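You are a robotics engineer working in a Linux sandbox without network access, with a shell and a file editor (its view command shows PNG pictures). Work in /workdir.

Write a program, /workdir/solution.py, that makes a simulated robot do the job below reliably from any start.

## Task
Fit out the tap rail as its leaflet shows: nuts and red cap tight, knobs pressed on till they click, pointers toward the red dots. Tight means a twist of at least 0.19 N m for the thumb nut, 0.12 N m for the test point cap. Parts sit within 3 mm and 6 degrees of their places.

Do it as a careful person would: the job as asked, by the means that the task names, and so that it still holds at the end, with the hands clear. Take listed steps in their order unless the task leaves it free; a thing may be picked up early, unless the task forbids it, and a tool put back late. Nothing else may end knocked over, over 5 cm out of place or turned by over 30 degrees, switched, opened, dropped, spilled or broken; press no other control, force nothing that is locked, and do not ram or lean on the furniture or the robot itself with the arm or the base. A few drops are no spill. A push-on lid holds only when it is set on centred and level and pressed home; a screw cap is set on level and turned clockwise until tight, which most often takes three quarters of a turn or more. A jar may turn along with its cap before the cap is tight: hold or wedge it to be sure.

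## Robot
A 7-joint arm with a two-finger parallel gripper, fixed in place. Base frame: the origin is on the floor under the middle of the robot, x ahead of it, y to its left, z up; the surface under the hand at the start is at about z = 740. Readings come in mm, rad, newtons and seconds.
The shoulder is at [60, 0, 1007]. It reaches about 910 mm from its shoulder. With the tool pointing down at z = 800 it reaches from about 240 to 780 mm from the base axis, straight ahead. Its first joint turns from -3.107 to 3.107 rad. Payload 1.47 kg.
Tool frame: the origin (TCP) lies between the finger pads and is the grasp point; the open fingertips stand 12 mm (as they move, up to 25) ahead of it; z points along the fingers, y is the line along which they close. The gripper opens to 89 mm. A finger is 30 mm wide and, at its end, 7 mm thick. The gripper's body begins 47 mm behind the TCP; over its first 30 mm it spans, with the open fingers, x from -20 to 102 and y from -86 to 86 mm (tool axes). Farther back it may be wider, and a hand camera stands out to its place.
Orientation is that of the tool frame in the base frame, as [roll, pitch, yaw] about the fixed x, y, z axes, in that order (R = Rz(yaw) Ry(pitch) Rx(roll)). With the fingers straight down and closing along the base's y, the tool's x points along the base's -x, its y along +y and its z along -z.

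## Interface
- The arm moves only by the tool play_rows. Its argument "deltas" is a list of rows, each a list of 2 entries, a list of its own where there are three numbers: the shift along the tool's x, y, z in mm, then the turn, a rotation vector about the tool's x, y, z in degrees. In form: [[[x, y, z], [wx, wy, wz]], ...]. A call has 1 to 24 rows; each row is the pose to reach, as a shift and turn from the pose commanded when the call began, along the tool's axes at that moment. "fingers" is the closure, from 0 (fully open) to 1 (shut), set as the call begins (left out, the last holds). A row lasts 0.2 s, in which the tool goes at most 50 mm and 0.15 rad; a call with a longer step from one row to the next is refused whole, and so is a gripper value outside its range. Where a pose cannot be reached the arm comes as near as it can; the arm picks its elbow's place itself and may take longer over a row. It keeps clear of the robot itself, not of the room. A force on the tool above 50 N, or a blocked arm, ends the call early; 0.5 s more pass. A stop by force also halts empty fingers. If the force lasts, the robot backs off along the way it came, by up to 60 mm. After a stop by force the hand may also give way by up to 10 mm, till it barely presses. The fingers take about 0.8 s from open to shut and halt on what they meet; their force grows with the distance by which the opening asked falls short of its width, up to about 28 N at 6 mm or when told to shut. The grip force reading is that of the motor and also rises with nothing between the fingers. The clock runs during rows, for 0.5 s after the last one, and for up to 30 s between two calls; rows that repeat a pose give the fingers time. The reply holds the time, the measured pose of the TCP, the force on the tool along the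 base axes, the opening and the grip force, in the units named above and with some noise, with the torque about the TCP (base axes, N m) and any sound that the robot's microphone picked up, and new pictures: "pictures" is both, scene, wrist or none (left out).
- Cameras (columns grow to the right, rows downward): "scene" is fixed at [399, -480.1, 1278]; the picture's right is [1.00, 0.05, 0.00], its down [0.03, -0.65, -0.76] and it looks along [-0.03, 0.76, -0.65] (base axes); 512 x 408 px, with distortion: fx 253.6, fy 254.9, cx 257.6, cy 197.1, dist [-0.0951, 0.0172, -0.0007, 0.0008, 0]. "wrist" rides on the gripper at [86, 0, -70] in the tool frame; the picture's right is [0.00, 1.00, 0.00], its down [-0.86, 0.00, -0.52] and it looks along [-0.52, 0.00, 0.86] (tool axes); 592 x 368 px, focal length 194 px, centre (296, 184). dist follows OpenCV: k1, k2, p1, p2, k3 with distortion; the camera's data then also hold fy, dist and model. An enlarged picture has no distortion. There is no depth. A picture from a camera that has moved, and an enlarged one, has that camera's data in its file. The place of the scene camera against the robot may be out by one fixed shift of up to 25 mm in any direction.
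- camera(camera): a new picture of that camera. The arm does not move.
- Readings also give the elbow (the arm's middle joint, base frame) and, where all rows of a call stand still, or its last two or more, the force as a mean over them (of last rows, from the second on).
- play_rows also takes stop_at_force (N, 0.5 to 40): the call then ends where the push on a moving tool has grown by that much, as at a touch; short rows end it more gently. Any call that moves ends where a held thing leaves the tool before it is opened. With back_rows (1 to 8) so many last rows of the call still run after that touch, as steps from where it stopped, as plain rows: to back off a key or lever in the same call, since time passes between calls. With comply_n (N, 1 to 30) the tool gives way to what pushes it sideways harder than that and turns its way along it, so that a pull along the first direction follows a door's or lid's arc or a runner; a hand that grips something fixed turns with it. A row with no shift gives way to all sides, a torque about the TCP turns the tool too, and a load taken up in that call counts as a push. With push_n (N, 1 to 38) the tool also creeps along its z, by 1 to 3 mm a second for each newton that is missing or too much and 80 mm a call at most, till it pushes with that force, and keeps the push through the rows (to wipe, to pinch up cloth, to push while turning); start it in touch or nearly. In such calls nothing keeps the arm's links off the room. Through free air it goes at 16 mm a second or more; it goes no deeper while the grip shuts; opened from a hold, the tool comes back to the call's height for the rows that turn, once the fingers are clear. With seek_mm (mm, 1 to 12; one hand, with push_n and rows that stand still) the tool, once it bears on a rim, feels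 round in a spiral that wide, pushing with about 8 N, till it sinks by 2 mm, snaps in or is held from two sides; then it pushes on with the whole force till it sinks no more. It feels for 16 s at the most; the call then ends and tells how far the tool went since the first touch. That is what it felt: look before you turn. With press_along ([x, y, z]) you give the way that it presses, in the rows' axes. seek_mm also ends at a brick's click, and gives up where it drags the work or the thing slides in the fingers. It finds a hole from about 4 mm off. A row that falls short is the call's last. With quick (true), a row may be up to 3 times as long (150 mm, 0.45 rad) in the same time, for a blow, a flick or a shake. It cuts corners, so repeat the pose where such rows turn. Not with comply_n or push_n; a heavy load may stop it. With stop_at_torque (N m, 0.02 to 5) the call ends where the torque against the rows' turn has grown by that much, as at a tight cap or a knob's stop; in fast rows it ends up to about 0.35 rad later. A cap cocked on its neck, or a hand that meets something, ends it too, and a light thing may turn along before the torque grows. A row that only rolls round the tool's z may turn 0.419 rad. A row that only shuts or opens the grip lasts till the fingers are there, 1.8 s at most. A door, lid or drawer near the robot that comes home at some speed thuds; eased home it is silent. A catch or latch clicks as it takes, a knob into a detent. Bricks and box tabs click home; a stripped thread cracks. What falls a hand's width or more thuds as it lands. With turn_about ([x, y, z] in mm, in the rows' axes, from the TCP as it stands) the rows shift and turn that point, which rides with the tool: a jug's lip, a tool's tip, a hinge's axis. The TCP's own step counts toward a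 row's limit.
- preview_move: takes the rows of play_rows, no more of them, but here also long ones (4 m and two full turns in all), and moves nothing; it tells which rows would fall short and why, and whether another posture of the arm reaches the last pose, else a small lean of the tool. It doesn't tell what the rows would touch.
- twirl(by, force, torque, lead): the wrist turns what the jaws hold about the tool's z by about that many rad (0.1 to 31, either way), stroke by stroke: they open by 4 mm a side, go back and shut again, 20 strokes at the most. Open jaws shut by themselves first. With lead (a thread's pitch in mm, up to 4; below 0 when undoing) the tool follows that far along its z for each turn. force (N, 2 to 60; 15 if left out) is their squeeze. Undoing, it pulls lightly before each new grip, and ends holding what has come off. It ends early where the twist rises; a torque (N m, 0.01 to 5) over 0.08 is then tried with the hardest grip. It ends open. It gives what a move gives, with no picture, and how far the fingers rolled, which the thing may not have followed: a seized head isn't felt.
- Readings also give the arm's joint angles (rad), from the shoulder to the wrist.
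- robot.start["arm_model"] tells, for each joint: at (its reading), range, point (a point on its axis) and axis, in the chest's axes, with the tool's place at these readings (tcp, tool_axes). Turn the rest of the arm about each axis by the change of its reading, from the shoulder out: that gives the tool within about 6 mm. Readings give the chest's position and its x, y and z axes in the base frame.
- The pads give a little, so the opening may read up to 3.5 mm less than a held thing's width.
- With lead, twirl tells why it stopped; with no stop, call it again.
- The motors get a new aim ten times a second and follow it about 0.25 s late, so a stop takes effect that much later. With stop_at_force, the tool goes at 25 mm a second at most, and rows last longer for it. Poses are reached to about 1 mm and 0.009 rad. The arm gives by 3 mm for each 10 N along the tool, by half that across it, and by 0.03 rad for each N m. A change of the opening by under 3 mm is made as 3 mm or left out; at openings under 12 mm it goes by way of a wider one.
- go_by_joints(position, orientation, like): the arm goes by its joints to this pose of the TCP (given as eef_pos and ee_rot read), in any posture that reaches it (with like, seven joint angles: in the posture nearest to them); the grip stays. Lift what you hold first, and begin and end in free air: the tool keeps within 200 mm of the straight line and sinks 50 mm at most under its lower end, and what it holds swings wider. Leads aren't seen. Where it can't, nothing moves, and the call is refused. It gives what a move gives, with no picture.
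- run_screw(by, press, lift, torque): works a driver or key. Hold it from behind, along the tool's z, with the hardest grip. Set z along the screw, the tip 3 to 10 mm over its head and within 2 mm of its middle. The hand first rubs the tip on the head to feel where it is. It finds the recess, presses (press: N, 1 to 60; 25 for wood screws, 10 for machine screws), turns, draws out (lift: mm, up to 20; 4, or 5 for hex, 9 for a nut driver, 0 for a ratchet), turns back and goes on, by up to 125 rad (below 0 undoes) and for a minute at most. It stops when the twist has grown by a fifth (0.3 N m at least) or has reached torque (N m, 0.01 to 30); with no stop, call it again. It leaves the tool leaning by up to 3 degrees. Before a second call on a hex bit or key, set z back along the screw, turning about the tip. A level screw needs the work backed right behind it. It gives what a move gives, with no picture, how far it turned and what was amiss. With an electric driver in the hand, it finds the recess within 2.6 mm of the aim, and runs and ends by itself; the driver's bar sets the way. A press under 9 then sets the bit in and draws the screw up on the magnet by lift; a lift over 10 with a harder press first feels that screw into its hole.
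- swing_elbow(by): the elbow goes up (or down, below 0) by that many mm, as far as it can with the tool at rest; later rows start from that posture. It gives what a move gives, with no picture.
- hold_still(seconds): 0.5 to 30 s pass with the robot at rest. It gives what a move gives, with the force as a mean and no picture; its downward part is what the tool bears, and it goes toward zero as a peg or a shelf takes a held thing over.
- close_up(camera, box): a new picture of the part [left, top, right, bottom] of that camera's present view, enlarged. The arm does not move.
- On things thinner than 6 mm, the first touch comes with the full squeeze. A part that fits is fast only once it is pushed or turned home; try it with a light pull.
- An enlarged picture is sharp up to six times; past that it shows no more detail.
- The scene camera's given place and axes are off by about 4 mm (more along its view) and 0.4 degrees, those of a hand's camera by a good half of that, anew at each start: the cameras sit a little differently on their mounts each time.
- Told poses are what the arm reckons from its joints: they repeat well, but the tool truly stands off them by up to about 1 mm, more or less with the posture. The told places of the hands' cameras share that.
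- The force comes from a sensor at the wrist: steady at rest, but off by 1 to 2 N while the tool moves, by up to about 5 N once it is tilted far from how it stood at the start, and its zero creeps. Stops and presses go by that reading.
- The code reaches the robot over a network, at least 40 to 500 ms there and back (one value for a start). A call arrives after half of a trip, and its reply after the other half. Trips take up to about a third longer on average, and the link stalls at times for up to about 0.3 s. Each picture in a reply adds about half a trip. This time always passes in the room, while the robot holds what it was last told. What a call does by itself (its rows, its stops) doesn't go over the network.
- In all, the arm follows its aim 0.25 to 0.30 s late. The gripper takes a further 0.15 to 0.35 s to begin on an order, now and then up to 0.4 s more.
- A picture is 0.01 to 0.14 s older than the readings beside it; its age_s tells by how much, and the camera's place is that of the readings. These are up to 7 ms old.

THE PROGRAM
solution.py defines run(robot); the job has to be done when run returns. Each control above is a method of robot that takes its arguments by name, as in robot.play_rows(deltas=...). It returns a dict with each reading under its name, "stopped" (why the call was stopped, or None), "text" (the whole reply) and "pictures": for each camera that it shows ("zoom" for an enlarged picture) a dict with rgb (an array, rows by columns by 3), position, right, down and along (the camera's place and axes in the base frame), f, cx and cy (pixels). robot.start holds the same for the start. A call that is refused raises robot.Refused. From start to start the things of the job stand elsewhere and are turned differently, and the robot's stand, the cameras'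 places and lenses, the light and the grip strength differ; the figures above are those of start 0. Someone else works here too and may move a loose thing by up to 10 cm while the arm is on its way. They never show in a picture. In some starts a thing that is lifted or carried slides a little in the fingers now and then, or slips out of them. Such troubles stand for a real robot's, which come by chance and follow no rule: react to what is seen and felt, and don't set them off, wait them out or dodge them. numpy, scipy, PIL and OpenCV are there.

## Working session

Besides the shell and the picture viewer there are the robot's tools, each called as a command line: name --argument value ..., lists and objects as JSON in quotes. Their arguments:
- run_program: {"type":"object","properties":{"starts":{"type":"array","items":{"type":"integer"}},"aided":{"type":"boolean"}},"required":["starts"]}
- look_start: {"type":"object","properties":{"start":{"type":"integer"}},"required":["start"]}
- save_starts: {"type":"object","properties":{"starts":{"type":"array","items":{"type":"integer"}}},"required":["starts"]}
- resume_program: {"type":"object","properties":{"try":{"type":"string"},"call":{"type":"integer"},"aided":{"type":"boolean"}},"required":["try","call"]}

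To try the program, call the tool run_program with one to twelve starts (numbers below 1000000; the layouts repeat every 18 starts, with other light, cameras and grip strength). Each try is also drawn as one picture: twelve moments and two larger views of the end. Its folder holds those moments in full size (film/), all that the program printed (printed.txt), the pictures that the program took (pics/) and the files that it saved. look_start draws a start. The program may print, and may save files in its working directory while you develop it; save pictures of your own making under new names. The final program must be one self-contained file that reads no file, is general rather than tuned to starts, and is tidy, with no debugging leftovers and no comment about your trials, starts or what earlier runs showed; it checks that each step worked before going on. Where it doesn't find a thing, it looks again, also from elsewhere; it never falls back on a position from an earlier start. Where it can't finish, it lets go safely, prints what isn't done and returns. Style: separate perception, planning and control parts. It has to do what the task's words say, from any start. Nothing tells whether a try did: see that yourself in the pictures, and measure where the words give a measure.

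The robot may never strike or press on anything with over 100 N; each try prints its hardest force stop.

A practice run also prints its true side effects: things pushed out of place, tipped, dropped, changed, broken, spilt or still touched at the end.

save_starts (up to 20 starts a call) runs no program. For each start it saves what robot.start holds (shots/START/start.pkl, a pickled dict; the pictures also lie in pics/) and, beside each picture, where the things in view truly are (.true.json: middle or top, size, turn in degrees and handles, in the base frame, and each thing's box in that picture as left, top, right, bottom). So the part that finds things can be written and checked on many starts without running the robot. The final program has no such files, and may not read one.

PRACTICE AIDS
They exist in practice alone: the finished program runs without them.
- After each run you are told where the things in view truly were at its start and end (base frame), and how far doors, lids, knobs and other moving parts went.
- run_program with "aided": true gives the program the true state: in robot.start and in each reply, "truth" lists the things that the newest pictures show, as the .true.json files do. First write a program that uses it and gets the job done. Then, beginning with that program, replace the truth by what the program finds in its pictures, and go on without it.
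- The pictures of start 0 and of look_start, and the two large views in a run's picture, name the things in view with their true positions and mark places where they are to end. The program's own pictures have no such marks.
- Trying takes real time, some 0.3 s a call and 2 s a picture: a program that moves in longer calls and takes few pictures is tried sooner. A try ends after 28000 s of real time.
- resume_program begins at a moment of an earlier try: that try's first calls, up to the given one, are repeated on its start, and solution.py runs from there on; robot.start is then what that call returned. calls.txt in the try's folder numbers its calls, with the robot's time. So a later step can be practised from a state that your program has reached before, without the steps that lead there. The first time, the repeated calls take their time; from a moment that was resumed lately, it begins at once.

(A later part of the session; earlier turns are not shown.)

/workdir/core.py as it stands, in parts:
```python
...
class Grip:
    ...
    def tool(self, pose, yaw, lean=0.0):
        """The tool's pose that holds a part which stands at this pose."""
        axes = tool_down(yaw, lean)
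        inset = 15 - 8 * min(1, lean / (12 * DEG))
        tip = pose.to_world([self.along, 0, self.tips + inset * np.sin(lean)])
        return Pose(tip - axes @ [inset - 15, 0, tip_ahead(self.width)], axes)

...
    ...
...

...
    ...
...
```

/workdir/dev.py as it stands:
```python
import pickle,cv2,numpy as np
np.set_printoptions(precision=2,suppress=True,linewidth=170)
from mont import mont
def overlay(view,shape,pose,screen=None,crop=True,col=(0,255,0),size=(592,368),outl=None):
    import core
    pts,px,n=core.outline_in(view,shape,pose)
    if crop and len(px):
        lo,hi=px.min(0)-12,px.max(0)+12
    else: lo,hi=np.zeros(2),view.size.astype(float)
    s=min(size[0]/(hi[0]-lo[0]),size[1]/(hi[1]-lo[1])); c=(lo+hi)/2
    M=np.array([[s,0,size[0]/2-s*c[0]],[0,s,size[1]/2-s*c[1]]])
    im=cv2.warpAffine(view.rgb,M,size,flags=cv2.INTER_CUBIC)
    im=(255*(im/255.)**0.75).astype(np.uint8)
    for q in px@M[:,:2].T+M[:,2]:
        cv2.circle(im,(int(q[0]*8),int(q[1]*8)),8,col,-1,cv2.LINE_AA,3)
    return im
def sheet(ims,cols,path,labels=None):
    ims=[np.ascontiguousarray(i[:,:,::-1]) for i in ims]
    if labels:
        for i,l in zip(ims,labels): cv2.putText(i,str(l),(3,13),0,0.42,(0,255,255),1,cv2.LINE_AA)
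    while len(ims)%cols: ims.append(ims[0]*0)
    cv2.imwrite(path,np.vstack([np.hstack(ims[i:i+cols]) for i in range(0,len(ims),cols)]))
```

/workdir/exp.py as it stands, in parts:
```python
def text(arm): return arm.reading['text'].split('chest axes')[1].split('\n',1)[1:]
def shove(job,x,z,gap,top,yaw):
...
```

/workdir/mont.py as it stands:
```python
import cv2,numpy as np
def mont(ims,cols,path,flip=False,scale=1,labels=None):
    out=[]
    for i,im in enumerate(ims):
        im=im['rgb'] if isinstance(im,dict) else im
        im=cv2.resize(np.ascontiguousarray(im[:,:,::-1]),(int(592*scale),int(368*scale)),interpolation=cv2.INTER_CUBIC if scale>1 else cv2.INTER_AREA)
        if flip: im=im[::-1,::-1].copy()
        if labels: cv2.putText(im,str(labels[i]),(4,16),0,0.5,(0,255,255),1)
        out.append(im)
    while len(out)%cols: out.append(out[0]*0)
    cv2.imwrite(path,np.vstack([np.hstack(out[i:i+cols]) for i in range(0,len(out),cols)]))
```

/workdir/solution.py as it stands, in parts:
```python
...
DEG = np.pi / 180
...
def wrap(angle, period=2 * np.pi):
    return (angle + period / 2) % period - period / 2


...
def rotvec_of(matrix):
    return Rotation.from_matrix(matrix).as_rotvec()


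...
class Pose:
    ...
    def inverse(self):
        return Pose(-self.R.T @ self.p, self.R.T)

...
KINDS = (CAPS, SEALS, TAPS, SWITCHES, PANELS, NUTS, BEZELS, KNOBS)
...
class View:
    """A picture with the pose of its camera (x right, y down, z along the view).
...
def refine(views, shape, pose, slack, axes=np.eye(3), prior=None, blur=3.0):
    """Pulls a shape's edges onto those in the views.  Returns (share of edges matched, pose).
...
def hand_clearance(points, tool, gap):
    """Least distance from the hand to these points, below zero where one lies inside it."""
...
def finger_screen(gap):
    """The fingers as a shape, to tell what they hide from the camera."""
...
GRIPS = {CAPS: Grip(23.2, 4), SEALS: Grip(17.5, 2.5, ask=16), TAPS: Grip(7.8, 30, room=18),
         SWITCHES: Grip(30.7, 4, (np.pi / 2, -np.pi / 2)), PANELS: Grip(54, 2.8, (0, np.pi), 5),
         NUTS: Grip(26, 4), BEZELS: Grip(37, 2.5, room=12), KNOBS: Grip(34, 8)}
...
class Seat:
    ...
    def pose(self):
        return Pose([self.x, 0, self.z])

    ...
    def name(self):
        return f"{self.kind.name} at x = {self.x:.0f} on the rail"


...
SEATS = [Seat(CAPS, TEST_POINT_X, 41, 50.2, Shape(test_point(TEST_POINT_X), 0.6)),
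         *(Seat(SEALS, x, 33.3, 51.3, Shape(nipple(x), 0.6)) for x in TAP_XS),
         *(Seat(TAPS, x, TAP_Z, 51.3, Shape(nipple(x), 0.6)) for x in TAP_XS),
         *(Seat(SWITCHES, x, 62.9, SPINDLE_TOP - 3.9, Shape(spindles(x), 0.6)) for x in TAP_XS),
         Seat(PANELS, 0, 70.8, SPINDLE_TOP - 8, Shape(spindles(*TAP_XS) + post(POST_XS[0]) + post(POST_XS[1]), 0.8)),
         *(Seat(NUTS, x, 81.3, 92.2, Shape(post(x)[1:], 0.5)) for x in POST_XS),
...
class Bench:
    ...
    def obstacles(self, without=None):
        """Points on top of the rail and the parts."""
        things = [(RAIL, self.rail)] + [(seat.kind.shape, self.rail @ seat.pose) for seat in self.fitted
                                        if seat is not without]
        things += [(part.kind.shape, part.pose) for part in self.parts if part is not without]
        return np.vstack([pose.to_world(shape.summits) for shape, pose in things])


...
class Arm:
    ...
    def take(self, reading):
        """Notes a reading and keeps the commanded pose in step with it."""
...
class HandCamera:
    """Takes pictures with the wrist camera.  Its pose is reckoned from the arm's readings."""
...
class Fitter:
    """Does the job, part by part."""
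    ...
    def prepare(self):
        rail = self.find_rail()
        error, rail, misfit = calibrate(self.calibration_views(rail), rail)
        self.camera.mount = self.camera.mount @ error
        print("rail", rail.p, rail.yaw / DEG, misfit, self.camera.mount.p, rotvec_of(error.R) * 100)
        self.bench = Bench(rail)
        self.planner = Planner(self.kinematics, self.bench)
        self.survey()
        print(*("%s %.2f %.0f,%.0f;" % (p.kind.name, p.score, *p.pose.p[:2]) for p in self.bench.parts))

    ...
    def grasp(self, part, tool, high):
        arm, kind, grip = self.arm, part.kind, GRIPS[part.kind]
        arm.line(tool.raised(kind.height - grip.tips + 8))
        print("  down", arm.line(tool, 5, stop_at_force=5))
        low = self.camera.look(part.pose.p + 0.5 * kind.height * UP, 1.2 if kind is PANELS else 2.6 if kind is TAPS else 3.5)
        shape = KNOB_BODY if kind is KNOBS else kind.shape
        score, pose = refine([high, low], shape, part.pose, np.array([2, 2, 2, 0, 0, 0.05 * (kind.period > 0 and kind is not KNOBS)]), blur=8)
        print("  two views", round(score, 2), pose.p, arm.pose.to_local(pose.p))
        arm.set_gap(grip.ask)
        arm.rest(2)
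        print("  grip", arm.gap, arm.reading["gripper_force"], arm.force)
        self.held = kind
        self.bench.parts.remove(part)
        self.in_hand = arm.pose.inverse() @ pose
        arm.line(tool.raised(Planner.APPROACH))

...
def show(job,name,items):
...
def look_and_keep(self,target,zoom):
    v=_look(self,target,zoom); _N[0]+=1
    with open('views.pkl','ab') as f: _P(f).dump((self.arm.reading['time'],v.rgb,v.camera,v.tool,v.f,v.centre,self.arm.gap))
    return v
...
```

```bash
@dataclass(eq=False)
class Move:
    """A way to take a part and to set it at a goal."""

    part: Part
    grip: Grip
    goal: Pose
    take: Pose
    leave: Pose


class Bench:
    """What is known of the things on the bench."""

    def __init__(self, rail):
        self.rail = rail
        self.fitted = []
        self.parts = []
        self.clutter = np.zeros((0, 3))

    @property
    def level(self):
        return self.rail.p[2]

    def loose_kinds(self):
        return [kind for kind in KINDS if any(seat.kind is kind and seat not in self.fitted for seat in SEATS)]

    def parts_of(self, kind):
        return sorted((part for part in self.parts if part.kind is kind), key=lambda part: -part.score)

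    def mark_fitted(self, seat):
        self.fitted.append(seat)
        self.parts = [part for part in self.parts if part.kind in self.loose_kinds()]

    def assembly(self):
        """The rail with what is fitted to it so far."""
        return Shape(RAIL.solids + [solid for seat in self.fitted for solid in seat.kind.shape.placed(seat.pose)], 2.0)

    def obstacles(self, without=None):
        """Points on top of the rail and the parts."""
        things = [(RAIL, self.rail)] + [(seat.kind.shape, self.rail @ seat.pose) for seat in self.fitted]
        things += [(part.kind.shape, part.pose) for part in self.parts if part is not without]
        return np.vstack([pose.to_world(shape.summits) for shape, pose in things])


class Planner:
    """Chooses how the hand comes at things."""

    APPROACH = 80.0
    LEANS = np.array([0, 14, 22, 30, 38, 46]) * DEG

    def __init__(self, kinematics, bench):
        self.kinematics, self.bench = kinematics, bench

    def merit(self, tool, gap, obstacles, wrist):
        """How well a tool pose suits; None where it would hit something known or is out of reach."""
        if self.kinematics.stretch(tool.raised(self.APPROACH)) > Kinematics.REACH:
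            return None
        clear = hand_clearance(obstacles, tool, gap)
        joints = self.kinematics.solve(tool) if clear > 1.5 else None
        if joints is None or self.kinematics.solve(tool.raised(self.APPROACH)) is None:
            return None
        return (min(clear, 10) + 0.4 * min(hand_clearance(self.bench.clutter, tool, gap), 8)
                - 1.2 * abs(joints[6] - wrist))

    def holds(self, grip, pose, room, lean=0.0, without=None, roll=Pose(), wrist=0.0):
        """The ways to hold a part at a pose, as {index of the yaw: (merit, tool pose)}."""
        obstacles = self.bench.obstacles(without)
        obstacles = obstacles[np.linalg.norm((obstacles - pose.p)[:, :2], axis=1) < 200]
        tools = [grip.tool(pose, pose.yaw + t, lean) @ roll for t in grip.turns or np.arange(0, 360, 10) * DEG]
        merits = [self.merit(tool, grip.width + room, obstacles, wrist) for tool in tools]
        return {i: (merit, tool) for i, (merit, tool) in enumerate(zip(merits, tools)) if merit is not None}

    def transfer(self, part, goal, lean=0.0):
        """The best move of a part to a goal, or None.  A threaded part is left with room to turn the wrist."""
        keyed, wrist = part.kind.period > np.pi, -1.2 * (part.kind in TIGHT)
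        for grip in GRIPS[part.kind]:
            takes = self.holds(grip, part.pose, grip.room, lean, part, grip.rolled)
            leaves = self.holds(grip, goal, Grip.LET_GO, lean, part, wrist=wrist) if takes else {}
            pairs = [(takes[i][0] + 1.5 * leaves[j][0], i, j) for i in takes for j in leaves if i == j or not keyed]
            if pairs:
                _, i, j = max(pairs)
                return Move(part, grip, goal, takes[i][1], leaves[j][1])
        return None

    def at_seat(self, seat):
        """The best tool pose for working on a part that is on its pin."""
        holds = self.holds(GRIPS[seat.kind][0], self.bench.rail @ seat.pose, Grip.LET_GO)
        return max(holds.values(), key=lambda hold: hold[0])[1]

    def free_spots(self, part):
        """Roomy places in easy reach where a part may be set down, best first."""
        points = Plan(self.bench.rail, (-300, 301), (-260, -60), 15.0).points.reshape(-1, 3)
        taken = cKDTree(np.vstack([self.bench.obstacles(part), self.bench.clutter])[:, :2])
        spine = np.outer(np.arange(-115, 126, 30) if part.kind is PANELS else [0], self.bench.rail.R[:, 0])
        room = taken.query((points[:, None] + spine)[..., :2])[0].min(1) - part.kind.radius
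        radii = np.array([self.kinematics.radius(point) for point in points])
        merit = np.minimum(room, 45) - 0.02 * np.linalg.norm(points - part.pose.p, axis=1)
        spots = []
        for i in np.argsort(-merit):
            if room[i] > 12 and 330 < radii[i] < 640 and all(np.linalg.norm(points[i] - s.p) > 40 for s in spots):
                swing = self.kinematics.bearing(points[i]) - self.kinematics.bearing(part.pose.p)
                spots.append(Pose.upright(points[i], self.bench.rail.yaw if len(spine) > 1 else part.pose.yaw + swing))
        return spots[:4]

    def relocation(self, part):
        """A move that brings a part to a handier place, leaning the hand as little as will do."""
        spots = self.free_spots(part)
        moves = (self.transfer(part, spot, lean) for lean in self.LEANS for spot in spots)
        return next(filter(None, moves), None)

    def next_move(self, kind, goal):
        """Takes a part of this kind to the goal, else nearer, else takes away what stands beside it."""
        parts = self.bench.parts_of(kind)
        beside = [other for part in parts for other in self.bench.parts
                  if other is not part and footprint_distance(other, part.pose.p) < 60]
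        moves = chain((self.transfer(part, goal) for part in parts), map(self.relocation, parts + beside))
        return next(filter(None, moves), None)

    def viewpoint(self, target, distance, side=0):
        """A reachable tool pose that looks down on a point, with the hand turned by about side degrees."""
        for yaw in side + np.array([0, 30, -30, 60, -60]):
            for lean in (18, 10, 26, 0, 34, -10, 42):
                axes = tool_down(self.bench.rail.yaw + np.pi / 2 + yaw * DEG, lean * DEG)
                tool = viewpoint(target, axes, distance, 18 * DEG)
                if self.kinematics.solve(tool) is not None:
                    return tool
        return None


E
python3 - <<'E'
p='/workdir/src/00_head.py'; s=open(p).read()
s=s.replace("from functools import cached_property\n","from functools import cached_property\nfrom itertools import chain\n")
s=s.replace("from scipy.spatial.transform","from scipy.spatial import cKDTree\nfrom scipy.spatial.transform")
open(p,'w').write(s)
p='/workdir/src/12_things.py'; s=open(p).read()
s=s.replace('''KINDS = (CAPS, SEALS, TAPS, SWITCHES, PANELS, NUTS, BEZELS, KNOBS)
''','''KINDS = (CAPS, SEALS, TAPS, SWITCHES, PANELS, NUTS, BEZELS, KNOBS)

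# The twist (N m) that makes a threaded part tight.
TIGHT = {CAPS: 0.12, NUTS: 0.19}
''')
open(p,'w').write(s)
E
cat > src/40_arm.py <<'E'
# =============================================================================
# Control
# =============================================================================


class Setback(Exception):
    """A step did not work; it may be tried again."""


def spin_by(angle):
    """A turn about the tool's z; above zero it is clockwise as seen from above."""
    return Pose.upright([0, 0, 0], angle)


class Arm:
    """Moves the robot and keeps track of its readings and of the pose that it was last told."""

    GIVE = np.array([0.15, 0.15, 0.3])

    def __init__(self, robot):
        self.robot = robot
        self.kinematics = Kinematics(robot.start)
        self.aim = tool_pose(robot.start)
        self.tare = np.zeros(3)
        self.clicks = 0
        self.take(robot.start)

    def take(self, reading):
        """Notes a reading and keeps the commanded pose in step with it.  Returns why the call stopped, or None."""
        self.reading, self.pose, self.still = reading, tool_pose(reading), False
        self.gap, self.joints = reading["finger_gap"], np.array(reading["joint angles"])
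        self.force = np.array(reading.get("mean force", reading["ft_force"]), float) - self.tare
        self.clicks += any(sound in str(reading.get("heard")) for sound in ("snap", "click"))
        load = self.force if np.linalg.norm(self.force) > 2.5 else np.zeros(3)
        unloaded = self.pose.p - self.pose.R @ (self.GIVE * (self.pose.R.T @ load))
        askew = np.clip(rotvec_of(self.aim.R @ self.pose.R.T), -0.006, 0.006)
        self.aim = Pose(unloaded + np.clip(self.aim.p - unloaded, -0.7, 0.7), turn(askew) @ self.pose.R)
        return reading.get("stopped")

    def follow(self, poses, **options):
        """Runs through these tool poses, one a row.  Returns why it was stopped, or None."""
        for first in range(0, len(poses), 24):
            batch = poses[first:first + 24]
            moves = [self.aim.inverse() @ pose for pose in batch]
            try:
                reading = self.robot.play_rows(
                    deltas=[[move.p.tolist(), np.degrees(rotvec_of(move.R)).tolist()] for move in moves], **options)
            except self.robot.Refused as refusal:
                raise Setback(f"a move was refused: {refusal}") from refusal
            self.aim = batch[-1]
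            if self.take(reading):
                return reading["stopped"]
        return None

    def go(self, poses):
        """Follows a path through free air to its end."""
        stopped = self.follow(poses)
        if not stopped and poses and np.linalg.norm(self.pose.p - poses[-1].p) > 1.5:
            stopped = self.follow(between(self.aim, poses[-1], 25))
        if stopped or poses and np.linalg.norm(self.pose.p - poses[-1].p) > 5:
            raise Setback(f"the arm did not arrive: {stopped or 'out of reach'}")

    def line(self, goal, step=35.0):
        self.go(between(self.aim, goal, step))

    def feel(self, goal, step, force=4.0):
        """Goes straight toward a pose, step mm a row.  Returns whether it met something."""
        stopped = self.follow(between(self.aim, goal, step), stop_at_force=force)
        if stopped and "force" not in stopped:
            raise Setback(stopped)
        return bool(stopped)

    def swing(self, goal):
        """Goes to a pose by the joints, high over the bench."""
        joints = self.kinematics.solve(goal)
        if joints is None:
            raise Setback("a pose is out of reach")
        try:
            reading = self.robot.go_by_joints(position=goal.p.tolist(), like=joints.tolist(),
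                                              orientation=Rotation.from_matrix(goal.R).as_euler("xyz").tolist())
        except self.robot.Refused:
            self.go(self.kinematics.sweep(self.aim, self.joints, goal, joints))
            return
        self.aim = goal
        if self.take(reading):
            raise Setback(f"the arm did not arrive: {reading['stopped']}")

    def rest(self, rows=3, **options):
        stopped = self.follow([self.aim] * rows, **options)
        self.still = True
        return stopped

    def settle(self):
        if not self.still:
            self.rest(1)

    def zero_force(self):
        self.rest()
        self.tare = self.tare + self.force
        self.force = np.zeros(3)

    def set_gap(self, gap):
        self.rest(2, fingers=float(np.clip(1 - gap / FULL_GAP, 0, 1)))

    def press(self, force, floor, till_click=False):
        """Pushes straight down in short steps till the tool bears this force, then eases off.

        It also ends at the height floor.  Returns the height that was reached.
        """
        clicks, start, told = self.clicks, self.pose.p, np.zeros(3)
        for _ in range(30):
            missing = force - self.force[2]
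            if missing < 1.5 or self.pose.p[2] < floor or till_click and self.clicks > clicks:
                break
            step = self.GIVE * self.force * [1, 1, 0] - UP * np.clip(0.55 * missing, 1.2, 3.5)
            if self.follow([self.aim.shifted(step * share) for share in (0.5, 1, 1, 1)]):
                return self.pose.p[2]
            told += step
        reached = self.pose.p
        self.follow(between(self.aim, self.aim.shifted(reached - start - told), 4.0))
        return reached[2]

    def twirl(self, by, torque, lead):
        stopped = self.take(self.robot.twirl(by=by, force=15, torque=torque, lead=lead))
        return stopped, abs(self.reading.get("fingers rolled", by))

    def twist(self, torque):
        """Grips and turns on in small steps till this torque resists.  Returns the most that was borne."""
        def felt(angle):
            self.follow([self.aim @ spin_by(angle)] * 2)
            return self.reading["ft_torque"][2]

        zero = np.mean([felt(0) for _ in range(4)])
        self.set_gap(0)
        twists, most = [felt(2 * DEG) - zero for _ in range(2)], 0.0
        while most < torque and len(twists) < 16:
            twists.append(felt(1.5 * DEG) - zero)
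            most = max(most, np.mean(twists[-3:]))
        return most


class HandCamera:
    """Takes pictures with the wrist camera.  Its pose is reckoned from the arm's readings."""

    def __init__(self, robot, arm):
        self.robot, self.arm = robot, arm
        self.whole = View(robot.start["pictures"]["wrist"])
        self.mount = arm.pose.inverse() @ self.whole.camera

    def look(self, target, zoom):
        """A picture enlarged about a point, taken at rest."""
        self.arm.settle()
        camera = self.arm.pose @ self.mount
        local = camera.to_local(target)
        middle = self.whole.centre + self.whole.f * local[:2] / max(local[2], 1.0)
        size = self.whole.size / zoom
        corner = np.clip(middle - size / 2, 0, self.whole.size - size)
        picture = self.robot.close_up(camera="wrist", box=np.r_[corner, corner + size].tolist())["pictures"]["zoom"]
        view = View(picture, camera, self.arm.pose)
        view.screens = [(finger_screen(self.arm.gap), view.tool)]
        return view


E
cat > src/42_scout.py <<'E'
class Scout:
    """Finds the rail and keeps track of what lies on the bench."""

    BENCH_GUESS = 740.0
    HIGH = 210.0
    # Turn and lean of the tool (degrees), distance, angle of sight and aim along the rail.
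    CALIBRATION_VIEWS = ((0, 0, 170, 10, 0), (0, -20, 170, 30, 0), (60, 0, 140, 30, -35), (130, 0, 150, 25, -35),
                         (90, 25, 200, 20, 35), (0, 10, 320, 18, 0), (-60, 0, 140, 30, 35), (-130, 0, 150, 25, 35),
                         (-90, -20, 200, 25, -35))
    # Turn of the hand (degrees) and the places, in the rail's frame, that each survey looks at.
    SURVEYS = ((0, [(-290, 85), (0, 85), (290, 85), (290, -170), (0, -170), (-290, -170)]),
               (60, [(-400, -30), (-150, 130), (130, 130), (380, 60), (380, -200), (130, -130), (-130, -130),
                     (-380, -250)]))

    def __init__(self, robot, arm):
        self.arm, self.camera = arm, HandCamera(robot, arm)
        self.scene = View(robot.start["pictures"]["scene"])
        self.bench = self.planner = self.wood = None

    @property
    def finder(self):
        return PartFinder(self.bench.rail, self.bench.assembly(), self.wood)

    def prepare(self):
        """Measures the rail and the camera's mount, then looks for the parts."""
        rail = self.find_rail()
        error, rail, misfit = calibrate(self.calibration_views(rail), rail)
        if misfit > 0.6:
            raise Setback("the rail could not be measured")
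        self.camera.mount = self.camera.mount @ error
        self.bench = Bench(rail)
        self.planner = Planner(self.arm.kinematics, self.bench)
        self.survey(0)

    def find_rail(self):
        for guess in guess_rails(self.scene, self.BENCH_GUESS):
            yaw = guess.yaw + np.pi / 2
            yaw += np.pi * (np.cos(yaw - self.arm.kinematics.bearing(guess.p)) < 0)
            tool = viewpoint(guess.p, tool_down(yaw, 18 * DEG), 350, 18 * DEG)
            if self.arm.kinematics.solve(tool) is not None:
                self.arm.swing(tool)
                score, rail = fit_rail(self.camera.look(guess.p, 1.6), guess)
                if score > 0.4:
                    return rail
        raise Setback("the rail was not found")

    def calibration_views(self, rail):
        views = []
        for yaw, lean, distance, sight, x in self.CALIBRATION_VIEWS:
            target = rail.to_world([x, 0, 50])
            tool = viewpoint(target, tool_down(rail.yaw + np.pi / 2 + yaw * DEG, lean * DEG), distance, sight * DEG)
            tool.p[2] = max(tool.p[2], rail.p[2] + 165)
            if self.arm.kinematics.solve(tool) is not None:
                self.arm.swing(tool)
                views.append(self.camera.look(target, max(2.6, distance / 80)))
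        return views

    def rise(self):
        self.arm.line(self.arm.kinematics.above(self.arm.aim, self.bench.level + self.HIGH))

    def survey(self, number):
        """Looks over the whole bench.  The first survey also notes what else lies about."""
        self.rise()
        side, places = self.SURVEYS[number]
        views = []
        for x, y in places:
            target = self.bench.rail.to_world([x, y, 0])
            tool = self.planner.viewpoint(target, 340, side)
            if tool is not None:
                self.arm.swing(tool)
                views.append(self.camera.look(target, 1.8))
        self.wood = wood_tint(views)
        found = self.finder.find(self.bench.loose_kinds(), views)
        if number == 0:
            self.bench.parts, self.bench.clutter = found, self.finder.clutter(views, found)
        else:
            self.bench.parts = found + [part for part in self.bench.parts
                                        if not any(overlap(part, new) for new in found)]

    def search(self, kind):
        """Looks again, and from elsewhere, till a part of this kind is known."""
        for number in range(len(self.SURVEYS)):
            if not self.bench.parts_of(kind):
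                self.survey(number)
        if not self.bench.parts_of(kind):
            raise Setback(f"no {kind.name} was found")

    def look_at(self, part):
        """Looks at a part from close by.  Returns the view, and the part as it is now or None."""
        view = self.camera.look(part.pose.p + 0.5 * part.kind.height * UP, 1.2 if part.kind is PANELS else 2.4)
        known = self.bench.parts
        self.bench.parts = self.finder.update(known, self.bench.loose_kinds(), view)
        if part in self.bench.parts:
            self.bench.parts.remove(part)
        return view, next((new for new in self.bench.parts_of(part.kind) if overlap(part, new)), None)


E
cat > src/43_handler.py <<'E'
class Handler:
    """Picks parts up, carries them and sets them down."""

    CRUISE = 135.0

    def __init__(self, scout):
        self.scout, self.arm, self.camera = scout, scout.arm, scout.camera
        self.bench, self.planner = scout.bench, scout.planner
        self.move = None       # the move of the part in the hand
        self.in_hand = Pose()  # that part's pose in the tool's frame

    def travel(self, goal):
        """Rises, goes over everything on the bench and comes down on a pose."""
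        arm, kinematics = self.arm, self.arm.kinematics
        if self.move is None and max(abs(arm.joints[[2, 4]])) > 0.7:
            self.scout.rise()
            arm.swing(kinematics.above(goal, arm.aim.p[2]))
        height = self.bench.level + self.CRUISE + tip_ahead(arm.gap) + (self.move.grip.tips if self.move else 0)
        up, over = kinematics.above(arm.aim, height), kinematics.above(goal, height)
        joints = kinematics.solve(over)
        if joints is None:
            raise Setback("a pose is out of reach")
        arm.go(between(arm.aim, up, 30) + kinematics.sweep(up, arm.joints, over, joints) + between(over, goal, 30))

    def fetch(self, kind, goal):
        """Ends with a part of this kind in the hand, held so that it can be set at the goal."""
        for _ in range(8):
            self.scout.search(kind)
            move = self.planner.next_move(kind, goal)
            if move is None:
                self.bench.parts = [part for part in self.bench.parts if part.kind is not kind]
                raise Setback(f"no {kind.name} can be gripped")
            if self.pick(move):
                if move.goal is goal:
                    return
                self.put_down(move.leave, move.goal)
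        raise Setback(f"no {kind.name} could be picked up")

    def pick(self, move):
        """Takes the part of a move.  Returns False where it is not as it was thought to be."""
        part, grip, kind = move.part, move.grip, move.part.kind
        self.travel(move.take.raised(Planner.APPROACH))
        self.arm.set_gap(grip.width + grip.room)
        view, seen = self.scout.look_at(part)
        if seen is None:
            return False
        turned = wrap(seen.pose.yaw - part.pose.yaw, kind.period) if kind.period else 0.0
        seen.pose = Pose.upright([*seen.pose.p[:2], self.bench.level - 0.4], part.pose.yaw + turned)
        take = seen.pose @ part.pose.inverse() @ move.take
        if (np.linalg.norm(seen.pose.p - part.pose.p) > 6 or abs(turned) > 8 * DEG
                or hand_clearance(self.bench.obstacles(seen), take, grip.width + grip.room) < 0.5):
            return False
        self.grasp(Move(seen, grip, move.goal, take, move.leave), [view])
        return True

    def grasp(self, move, views):
        """Comes down round a part, makes sure that it is between the fingers, grips and lifts it."""
        arm, part, grip, kind = self.arm, move.part, move.grip, move.part.kind
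        arm.line(move.take.raised(kind.height - grip.tips + 8))
        if arm.feel(move.take, 4, 5) and arm.pose.p[2] > move.take.p[2] + 2:
            raise Setback(f"the fingers met something over the {kind.name}")
        low = self.camera.look(part.pose.p + 0.5 * kind.height * UP, {PANELS: 1.2, TAPS: 2.6}.get(kind, 3.5))
        score, pose = refine(views + [low], kind.shape, part.pose,
                             np.array([2, 2, 2, 0, 0, 0 if kind.turned else 0.05]), blur=8)
        if min(score, refine([low], kind.shape, pose, np.array([1, 1, 0, 0, 0, 0]))[0]) < 0.6 * kind.sure:
            raise Setback(f"the {kind.name} is not between the fingers")
        arm.set_gap(grip.ask)
        arm.rest(2)
        self.bench.parts = [other for other in self.bench.parts if other is not part]
        self.move, self.in_hand = move, grip.rolled @ arm.pose.inverse() @ pose
        self.in_hand.p[1] = 0.0
        if not self.grips():
            raise Setback(f"the fingers closed to {arm.gap:.0f} mm on the {kind.name}")
        arm.line(move.take.raised(Planner.APPROACH), 15)

    def grips(self):
        """Whether the opening is that of the part which should be in the hand."""
        return -3.5 < self.arm.gap - self.move.grip.width < 2.0

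    def check_held(self, view):
        """Measures where the part sits between the fingers."""
        kind, expected = self.move.part.kind, view.tool @ self.in_hand
        score, pose = sight_held(view, kind, expected)
        if not self.grips() or score < 0.6 * kind.sure or np.linalg.norm(pose.p - expected.p) > 3:
            raise Setback(f"the {kind.name} has moved in the fingers")
        self.in_hand = view.tool.inverse() @ pose

    def tool_for(self, goal, near):
        """The tool's pose, close to near, that has the held part at the goal."""
        kind, part = self.move.part.kind, near @ self.in_hand
        spin = wrap(goal.yaw - part.yaw, kind.period) if kind.period else 0.0
        upright = Pose.upright(goal.p, part.yaw + spin)
        return upright @ self.in_hand.inverse()

    def put_down(self, near, goal):
        """Sets the held part on the bench."""
        arm, kind, tool = self.arm, self.move.part.kind, self.tool_for(goal, near)
        self.travel(tool.raised(40))
        arm.zero_force()
        arm.feel(tool.raised(8), 5, 3) or arm.feel(tool.raised(-3), 1.2, 3)
        if arm.pose.p[2] > tool.p[2] + 8:
            raise Setback("the place for setting a part down is taken")
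        self.bench.parts.append(Part(kind, Pose.upright(goal.p, (tool @ self.in_hand).yaw), 1.0))
        self.let_go(kind.height + 15)

    def let_go(self, rise):
        self.arm.set_gap(max(self.arm.gap, self.move.grip.width) + Grip.LET_GO)
        self.move = None
        self.arm.line(self.arm.aim.raised(rise), 12)

    def empty_hand(self):
        """Puts back what is still in the hand."""
        move = self.move
        if move is None:
            return
        if self.arm.gap < 0.5 * move.grip.width:
            self.move = None
            return
        tool = move.take @ move.grip.rolled.inverse()
        if move.part.pose.p[2] < self.bench.level + 5 and not move.grip.roll:
            self.put_down(tool, move.part.pose)
            return
        spots = self.planner.free_spots(move.part)
        if not spots:
            raise Setback("there is no room to set a part down")
        self.put_down(spots[0] @ move.part.pose.inverse() @ tool, spots[0])


E
cat > src/44_job.py <<'E'
class Fitter:
    """Fits one part after another to the rail, and checks each."""

    ATTEMPTS = 6
    # The push (N) that gets a held part on to its pin.
    PUSH = {CAPS: 5, NUTS: 5, KNOBS: 24}

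    def __init__(self, handler):
        self.handler, self.arm, self.camera = handler, handler.arm, handler.camera
        self.bench, self.planner = handler.bench, handler.planner
        self.rail = self.bench.rail  # as it showed at the present seat
        self.visited = False         # whether a part may be on the present pin
        self.clicks = 0              # how many had been heard when the present seat was begun

    def complete(self, seat):
        """Fits a seat's part, trying again after a setback."""
        self.rail, self.visited, self.clicks = self.bench.rail, False, self.arm.clicks
        for _ in range(self.ATTEMPTS):
            try:
                self.handler.empty_hand()
                self.fit(seat)
                self.bench.mark_fitted(seat)
                return
            except Setback as setback:
                print(f"{seat.name}: {setback}")
        raise Setback(f"the {seat.name} could not be fitted")

    def fit(self, seat):
        kind, handler = seat.kind, self.handler
        tool, found = None, None
        if self.visited:
            tool = self.planner.at_seat(seat)
            handler.travel(tool.raised(seat.depth + 25))
            self.arm.set_gap(GRIPS[kind][0].width + Grip.LET_GO)
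            found = self.inspect(seat)
        if found is None:
            handler.fetch(kind, self.bench.rail @ seat.pose)
        elif self.askew(seat, found) or kind not in (CAPS, NUTS, SEALS, KNOBS) and not self.is_home(seat, found):
            self.take_off(seat, found)
        if handler.move is not None:
            tool = self.align(seat)
            found = self.insert(seat, tool)
        if kind in TIGHT:
            self.screw_down(seat, tool, found)
        elif kind in (SEALS, KNOBS):
            self.press_home(seat, tool)
        found = self.inspect(seat)
        if found is None or not self.is_home(seat, found):
            raise Setback("it is not in its place")

    def inspect(self, seat):
        """The pose, in the rail's frame, of the part on a seat's pin; None if none shows."""
        kind = seat.kind
        view = self.camera.look(self.rail.to_world([seat.x, 0, seat.z + kind.face]), 1.3 if kind is PANELS else 3)
        view.screens.append((self.bench.assembly(), self.rail))
        score, pose = sight_seated(view, seat, self.rail)
        return pose if score > 0.7 * kind.sure else None

    @staticmethod
    def askew(seat, pose):
        return seat.kind.period > 0 and abs(wrap(pose.yaw, seat.kind.period)) > 4.5 * DEG

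    def is_home(self, seat, pose):
        return abs(pose.p[2] - seat.z) < 2.4 and not self.askew(seat, pose)

    def take_off(self, seat, found):
        """Lifts a part that sits badly off its pin again."""
        part = Part(seat.kind, self.rail @ found)
        move = self.planner.transfer(part, self.rail @ seat.pose)
        if move is None:
            raise Setback("it sits badly and cannot be gripped")
        self.handler.travel(move.take.raised(seat.depth + 25))
        self.arm.set_gap(move.grip.width + move.grip.room)
        self.handler.grasp(move, [])
        self.clicks = self.arm.clicks

    def align(self, seat):
        """Brings the held part just over its pin.  Returns the tool's pose that has the part home."""
        arm, handler, kind = self.arm, self.handler, seat.kind
        tool = handler.tool_for(self.rail @ seat.pose, handler.move.leave)
        target, views = self.rail.to_world([seat.x, 0, seat.entry + 8]), []
        if kind is PANELS:
            handler.travel(tool.raised(seat.depth + 20))
        else:
            handler.travel(tool.raised(seat.depth + 69))
            views.append(self.camera.look(target, 3))
            arm.line(tool.raised(seat.depth + 14), 15)
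        self.visited = True
        views.append(self.camera.look(target, 1.3 if kind is PANELS else 3))
        handler.check_held(views[-1])
        if kind is not PANELS:
            for view in views:
                view.screens.append((kind.shape, view.tool @ handler.in_hand))
            self.rail = sight_pin(views, self.bench.assembly(), seat.pin, self.bench.rail)
        return handler.tool_for(self.rail @ seat.pose, tool)

    def insert(self, seat, home):
        """Lowers the held part on to its pin and lets go.  Returns its pose in the rail's frame."""
        arm, kind = self.arm, seat.kind
        arm.line(home.raised(seat.depth + 3))
        arm.zero_force()
        near = home.raised(max(-3, seat.depth - 6))
        arm.feel(near, 1.2, 3 if kind is SEALS else 4) or arm.feel(home.raised(-4), 2.5)
        enough = home.p[2] + (seat.depth - 2.5 if kind in TIGHT else min(8, seat.depth - 4))
        if kind in TIGHT:
            self.start_thread()
        elif kind is not SEALS and arm.pose.p[2] > enough:
            arm.press(self.PUSH.get(kind, 8), home.p[2] + 2)
        if kind is not SEALS and arm.pose.p[2] > enough:
            self.feel_for_pin(seat, home)
            if arm.pose.p[2] > enough:
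                raise Setback("it does not go on to its pin")
        found = self.rail.inverse() @ arm.pose @ self.handler.in_hand
        self.handler.let_go(0 if kind in TIGHT else 25)
        return found

    def feel_for_pin(self, seat, home):
        arm = self.arm
        arm.rest(6, push_n=max(8, 0.7 * self.PUSH.get(seat.kind, 8)), seek_mm=4)
        if seat.kind in TIGHT:
            self.start_thread()
        else:
            arm.feel(home.raised(-4), 2.5)

    def start_thread(self):
        """Turns the held part a third of a turn under a light push, so that its thread takes."""
        arm = self.arm
        arm.rest(5, push_n=5)
        for _ in range(3):
            if arm.joints[6] < 1.9:
                arm.follow([arm.aim @ spin_by(0.15 * i) for i in range(1, 7)], push_n=5)

    def screw_down(self, seat, tool, found):
        """Runs a threaded part down and proves that it is tight."""
        arm, needed = self.arm, TIGHT[seat.kind]
        open_gap = GRIPS[seat.kind][0].width + Grip.LET_GO
        if arm.pose.p[2] > tool.p[2] + found.p[2] - seat.z + 5:
            arm.feel(tool.raised(found.p[2] - seat.z), 4)
        turned, stopped = 0.0, None
        while not stopped and turned < 70:
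            stopped, rolled = arm.twirl(20, needed + 0.075, 1.0)
            turned += max(rolled, 5)
        for _ in range(3):
            borne = arm.twist(needed + 0.06) if stopped and "twist" in stopped else 0.0
            arm.set_gap(open_gap)
            if borne > needed + 0.025:
                break
            arm.line(arm.aim @ spin_by(-35 * DEG))
        arm.line(arm.aim.raised(25), 12)
        if borne <= needed + 0.025:
            raise Setback(f"it did not come tight: {stopped}")

    def press_home(self, seat, tool):
        """Presses on a part's top with the fingertips: astride the nipple for a seal, shut for a knob."""
        arm, kind = self.arm, seat.kind
        gap = 11.0 if kind is SEALS else 6.0
        home = Pose(self.rail.to_world([seat.x, 0, seat.z + kind.height + tip_ahead(gap)]), tool.R)
        arm.line(home.raised(seat.depth + 6))
        arm.set_gap(gap)
        arm.zero_force()
        arm.feel(home.raised(-3), 2.0)
        if kind is SEALS:
            if arm.press(26, home.p[2] - 2) > home.p[2] + 1.3:
                arm.press(43, home.p[2] + 0.3)
        elif arm.clicks == self.clicks:
            arm.press(46, home.p[2] - 3, till_click=True)
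        arm.line(home.raised(25), 12)
        arm.set_gap(GRIPS[kind][0].width + Grip.LET_GO)
        if kind is KNOBS and arm.clicks == self.clicks:
            raise Setback("it has not clicked")


def run(robot):
    scout = Scout(robot, Arm(robot))
    handler = None
    try:
        scout.prepare()
        handler = Handler(scout)
        fitter = Fitter(handler)
        for seat in SEATS:
            fitter.complete(seat)
    except Setback as setback:
        print(f"Stopped: {setback}.")
    if handler is not None:
        for step in (handler.empty_hand, scout.rise):
            try:
                step()
            except Setback as setback:
                print(f"While clearing the hand: {setback}.")
    missing = [seat.name for seat in SEATS if scout.bench is None or seat not in scout.bench.fitted]
    print("Not done: " + "; ".join(missing) if missing else "The tap rail is fitted out.")
E
./mkcore; python3 -m pyflakes core.py; python3 -c "import core"; wc -l core.py
```

```text
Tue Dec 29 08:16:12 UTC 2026
1809 core.py
python3.13: No module named pyflakes
```

```bash
cd /workdir; df -h . | tail -1; du -sh runs; cp devrun.py tmp/devrun_v1.py; cat > devrun.py <<'E'


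# ---- development harness ----
import pickle, os, io, time as _time
np.set_printoptions(precision=2, suppress=True, linewidth=170)
_ROBOT=[None]; _LOG=[None]
class _P(pickle.Pickler):
    def persistent_id(self, o):
        if o is _ROBOT[0] and o is not None: return 'robot'
        for i,k in enumerate(KINDS):
            if o is k: return 'k%d'%i
        for i,k in enumerate(SEATS):
            if o is k: return 's%d'%i
        if isinstance(o,type) and globals().get(o.__name__) is o and o.__module__==__name__: return 'c'+o.__name__
class _U(pickle.Unpickler):
    def persistent_load(self, i):
        return _ROBOT[0] if i=='robot' else {'k':KINDS,'s':SEATS}[i[0]][int(i[1:])] if i[0] in 'ks' else globals()[i[1:]]
def dump(o,name):
    with open(name,'wb') as f: _P(f).dump(o)
def load(name): return _U(open(name,'rb')).load()
def log(*a):
    if _LOG[0]: print(*[round(float(x),2) if isinstance(x,(float,np.floating)) else x for x in a],file=_LOG[0],flush=True)
class Spy:
    def __init__(s,robot,n=0): s._r=robot; s.start=robot.start; s.Refused=robot.Refused; s.n=n; s.t=0
    def __getattr__(s,name):
        f=getattr(s._r,name)
        def g(**k):
            try: r=f(**k)
            except s.Refused as e:
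                s.n+=1; log('    REFUSED',name,str(e)[:150]); raise
            s.n+=1; s.t=r.get('time',s.t)
            st=r.get('stopped')
            if st and 'as was asked' not in st and 'torque asked' not in st: log('    STOP #%d'%s.n,name,st[:200])
            if r.get('heard'): log('    HEARD #%d'%s.n,r['heard'])
            if 'seek_mm' in k: log('    SEEK',r['text'].split('chest axes')[1].split('\n',1)[1:])
            return r
        return g
def _wrap(owner,name,show):
    f=owner[name] if isinstance(owner,dict) else getattr(owner,name)
    def g(*a,**k):
        r=f(*a,**k)
        if _LOG[0]: log('  ',name,*show(r,*a,**k))
        return r
    if isinstance(owner,dict): owner[name]=g
    else: setattr(owner,name,g)
_G=globals(); _LV=[0]
def _held(r,v,k,e):
    s,p=refine([v],k.shape,r[1],np.array([3,1,3,.1,.1,0 if k.turned else .05]),r[1].R)
    d=e.inverse()@p
    return r[0],v.tool.R.T@(r[1].p-e.p),wrap(r[1].yaw-e.yaw)/DEG,'| free',s,v.tool.R.T@(p.p-e.p),v.tool.R.T@rotvec_of(p.R@e.R.T)/DEG
_wrap(_G,'sight_held',_held)
_wrap(_G,'sight_pin',lambda r,v,a,p,rail:(r.p-rail.p,))
_wrap(_G,'sight_seated',lambda r,v,s,rail:(r[0],r[1].p-s.pose.p,r[1].yaw/DEG))
_wrap(_G,'calibrate',lambda r,v,rail:(len(v),r[1].p,r[1].yaw/DEG,r[2]))
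_wrap(_G,'fit_rail',lambda r,v,g:(r[0],r[1].p))
def _parts(b): return ['%s %.2f %.0f,%.0f;'%(p.kind.name[:7],p.score,*p.pose.p[:2]) for p in b.parts]
_wrap(Scout,'survey',lambda r,s,n:(n,*_parts(s.bench)))
_wrap(Scout,'look_at',lambda r,s,p:(p.kind.name,p.pose.p[:2],'->',*((r[1].score,r[1].pose.p-p.pose.p,wrap(r[1].pose.yaw-p.pose.yaw,p.kind.period or 1e-9)/DEG) if r[1] else ('GONE',))))
_wrap(Planner,'next_move',lambda r,s,k,g:('none',) if r is None else (r.part.kind.name,'direct' if r.goal is g else 'RELOCATE to %s'%r.goal.p,'grip',GRIPS[r.part.kind].index(r.grip),'lean',round(180-r.take.tilt/DEG),'clear',hand_clearance(s.bench.obstacles(r.part),r.take,r.grip.width+r.grip.room),hand_clearance(s.bench.clutter,r.take,r.grip.width+r.grip.room)))
_wrap(Handler,'grasp',lambda r,s,m,v:('gap',s.arm.gap,s.arm.reading['gripper_force'],s.in_hand.p,'foot z',(m.take@s.in_hand).p[2]-s.bench.level))
_wrap(Arm,'press',lambda r,s,f,fl,till_click=False:(f,'over floor',r-fl,'left',s.force))
_wrap(Arm,'twist',lambda r,s,t:(r,))
_wrap(Arm,'twirl',lambda r,s,*a:(r[1],(r[0] or '')[:30],s.pose.p[2]))
_wrap(Fitter,'insert',lambda r,s,seat,h:(r.p-seat.pose.p,))
_complete=Fitter.complete
def complete(self,seat):
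    i=SEATS.index(seat); R=_ROBOT[0]
    self.handler.scout.scene=None
    dump((self,R.n),'ck%d.pkl'%i); log('SEAT',i,seat.name,'call',R.n,'t',R.t,'real',round(_time.time()-_T0[0]),'j',self.arm.joints)
    _complete(self,seat)
Fitter.complete=complete
_print=print
def print(*a,**k):
    if 'file' not in k: log('PRINT #%d'%_ROBOT[0].n if _ROBOT[0] else '',*a)
    _print(*a,**k)
_look=HandCamera.look
def look_and_keep(self,target,zoom):
    v=_look(self,target,zoom)
    with open('views.pkl','ab') as f: _P(f).dump((_ROBOT[0].n,cv2.imencode('.png',v.rgb)[1],v.camera,v.tool,v.f,v.centre,self.arm.gap))
    return v
HandCamera.look=look_and_keep
def views_of(run):
    f=open('/workdir/runs/%s/views.pkl'%run,'rb'); out={}
    while True:
        try: n,rgb,cam,tool,fl,c,gap=_U(f).load()
        except EOFError: return out
        v=View(dict(rgb=cv2.imdecode(rgb,1),f=fl,cx=c[0]+.5,cy=c[1]+.5),cam,tool); v.screens=[(finger_screen(gap),tool)]; v.gap=gap; out[n]=v
_run=run; _T0=[0]; RESUME=None; LAST=19
def resumed(R):
    fitter,R.n=load('/workdir/runs/%s/ck%d.pkl'%RESUME); return fitter
def run(robot):
    R=_ROBOT[0]=Spy(robot); _LOG[0]=open('log.txt','w'); _T0[0]=_time.time()
    if not RESUME or not robot.start['time']: return _run(R)
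    fitter=resumed(R)
    try:
        for seat in SEATS[RESUME[1]:LAST]: fitter.complete(seat)
    except Setback as e: print('Stopped',e)
    fitter.handler.empty_hand(); fitter.handler.scout.rise()
E
echo "" > exp.py; sed -i 's/ python3 -m pyflakes solution.py 2>\/dev\/null | head;//' mkexp; ./mkexp; cat > tmp/pv.py <<'E'
from dev import *
import json,sys,solution
from solution import *
def fitter_of(run,i):
    solution._ROBOT[0]=object()
    return solution.load('/workdir/runs/%s/ck%d.pkl'%(run,i))[0]
E
```

```text
/dev/vda        252G  2.2G   79G   3% /
763M	runs
```

run_program --starts '[14,17]'

```text
start 14: the program ran to its end; ended at 1533 s after 706 calls; force stops 0; side effects: none; picture: runs/028_start14/film.png
truly, at the start (base frame, mm): tap seal middle [582.0, 278.0, 744.0], turned 85.0 degrees; gas tap middle [455.0, 159.0, 776.0], turned 68.0 degrees; spark switch middle [556.0, -163.0, 746.0], turned 85.0 degrees; bezel middle [495.0, 40.0, 744.0], turned 88.0 degrees; tap seal middle [573.0, 43.0, 744.0], turned -43.0 degrees; gas tap middle [732.0, 258.0, 776.0], turned -113.0 degrees; spark switch middle [733.0, -188.0, 746.0], turned 88.0 degrees; bezel middle [549.0, -78.0, 744.0], turned -36.0 degrees; tap seal middle [365.0, 96.0, 744.0], turned -32.0 degrees; gas tap middle [663.0, 217.0, 776.0], turned -30.0 degrees; spark switch middle [571.0, -224.0, 746.0], turned 151.0 degrees; bezel middle [653.0, -232.0, 744.0], turned 76.0 degrees; control panel middle [790.0, 53.0, 745.0], turned -89.0 degrees; control knob middle [790.0, -146.0, 753.0], turned -19.0 degrees; control knob middle [538.0, -296.0, 753.0], turned -156.0 degrees; control knob middle [780.0, -259.0, 753.0], turned -31.0 degrees
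truly, at the end (base frame, mm): gas tap middle [657.0, 86.0, 818.0], turned -89.0 degrees; bezel middle [644.0, 86.0, 826.0], turned 137.0 degrees; gas tap middle [658.0, -55.0, 818.0], turned -90.0 degrees; bezel middle [644.0, 16.0, 826.0], turned 4.0 degrees; gas tap middle [657.0, 15.0, 818.0], turned -90.0 degrees; bezel middle [644.0, -55.0, 826.0], turned 136.0 degrees; control panel middle [644.0, 10.0, 816.0], turned -90.0 degrees; control knob middle [643.0, 15.0, 847.0], turned -90.0 degrees; control knob middle [644.0, 85.0, 847.0], turned -90.0 degrees; control knob middle [644.0, -55.0, 847.0], turned -90.0 degrees; thumb nut middle [643.0, 127.0, 829.0], turned -29.0 degrees; thumb nut middle [643.0, -107.0, 829.0], turned -5.0 degrees; test point cap middle [643.0, -163.0, 790.0], turned -100.0 degrees; tap rail leaflet middle [942.0, 60.0, 873.0], turned -90.0 degrees; tin leaflet middle [942.0, -360.0, 873.0], turned -90.0 degrees; orange t-shirt middle [701.0, -456.0, 773.0], its own corners (two of the hem, then the upper outer ends) [[620.0, -463.0, 741.0], [692.0, -450.0, 741.0], [746.0, -557.0, 741.0], [644.0, -380.0, 741.0]], the middle of its top edge [786.0, -478.0, 743.0], 21% lying open
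seal at x = 0 on the rail: the seal is not between the fingers
The tap rail is fitted out.

start 17: the program ran to its end; ended at 981 s after 538 calls; force stops 0; side effects: none; picture: runs/028_start17/film.png
truly, at the start (base frame, mm): tap seal middle [695.0, 341.0, 744.0], turned 97.0 degrees; gas tap middle [520.0, 67.0, 776.0], turned 142.0 degrees; spark switch middle [553.0, 148.0, 746.0], turned -105.0 degrees; bezel middle [575.0, -95.0, 744.0], turned -6.0 degrees; tap seal middle [573.0, 76.0, 744.0], turned -170.0 degrees; gas tap middle [502.0, 252.0, 776.0], turned -164.0 degrees; spark switch middle [790.0, -125.0, 746.0], turned -138.0 degrees; bezel middle [522.0, -21.0, 744.0], turned 116.0 degrees; tap seal middle [555.0, 274.0, 744.0], turned -28.0 degrees; gas tap middle [789.0, 346.0, 776.0], turned 120.0 degrees; spark switch middle [532.0, -173.0, 746.0], turned -2.0 degrees; bezel middle [515.0, -103.0, 744.0], turned 82.0 degrees; control panel middle [758.0, 171.0, 745.0], turned -91.0 degrees; control knob middle [623.0, -159.0, 753.0], turned 92.0 degrees; control knob middle [724.0, -97.0, 753.0], turned 70.0 degrees; control knob middle [691.0, -156.0, 753.0], turned -80.0 degrees
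truly, at the end (base frame, mm): gas tap middle [657.0, 185.0, 818.0], turned -90.0 degrees; spark switch middle [553.0, 148.0, 746.0], turned -105.0 degrees; bezel middle [575.0, -95.0, 744.0], turned -6.0 degrees; gas tap middle [657.0, 115.0, 818.0], turned -90.0 degrees; bezel middle [522.0, -21.0, 744.0], turned 116.0 degrees; gas tap middle [570.0, 288.0, 767.0], turned 175.0 degrees; spark switch middle [532.0, -173.0, 746.0], turned -2.0 degrees; bezel middle [515.0, -103.0, 744.0], turned 82.0 degrees; control panel middle [758.0, 171.0, 745.0], turned -91.0 degrees; control knob middle [623.0, -159.0, 753.0], turned 92.0 degrees; thumb nut middle [555.0, 320.0, 747.0], turned 7.0 degrees; thumb nut middle [778.0, -45.0, 747.0], turned -179.0 degrees; new electrode middle [573.0, 452.0, 770.0], turned 90.0 degrees; electrode stand middle [573.0, 485.0, 748.0], turned -90.0 degrees; scrap tray middle [713.0, 485.0, 752.0], turned -93.0 degrees; tap rail leaflet middle [946.0, 179.0, 873.0], turned -89.0 degrees
tap at x = 70 on the rail: the arm did not arrive: stopped in row 5: the held thing left the tool; the commanded pose is now the measured one
tap at x = 70 on the rail: no tap could be picked up
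tap at x = 70 on the rail: no tap could be picked up
tap at x = 70 on the rail: the fingers closed to 14 mm on the tap
tap at x = 70 on the rail: the fingers closed to 14 mm on the tap
tap at x = 70 on the rail: the fingers closed to 14 mm on the tap
Stopped: the tap at x = 70 on the rail could not be fitted.
Not done: tap at x = 70 on the rail; spark switch at x = -70 on the rail; spark switch at x = 0 on the rail; spark switch at x = 70 on the rail; control panel at x = 0 on the rail; thumb nut at x = -112 on the rail; thumb nut at x = 122 on the rail; bezel at x = -70 on the rail; bezel at x = 0 on the rail; bezel at x = 70 on the rail; knob at x = -70 on the rail; knob at x = 0 on the rail; knob at x = 70 on the rail
```

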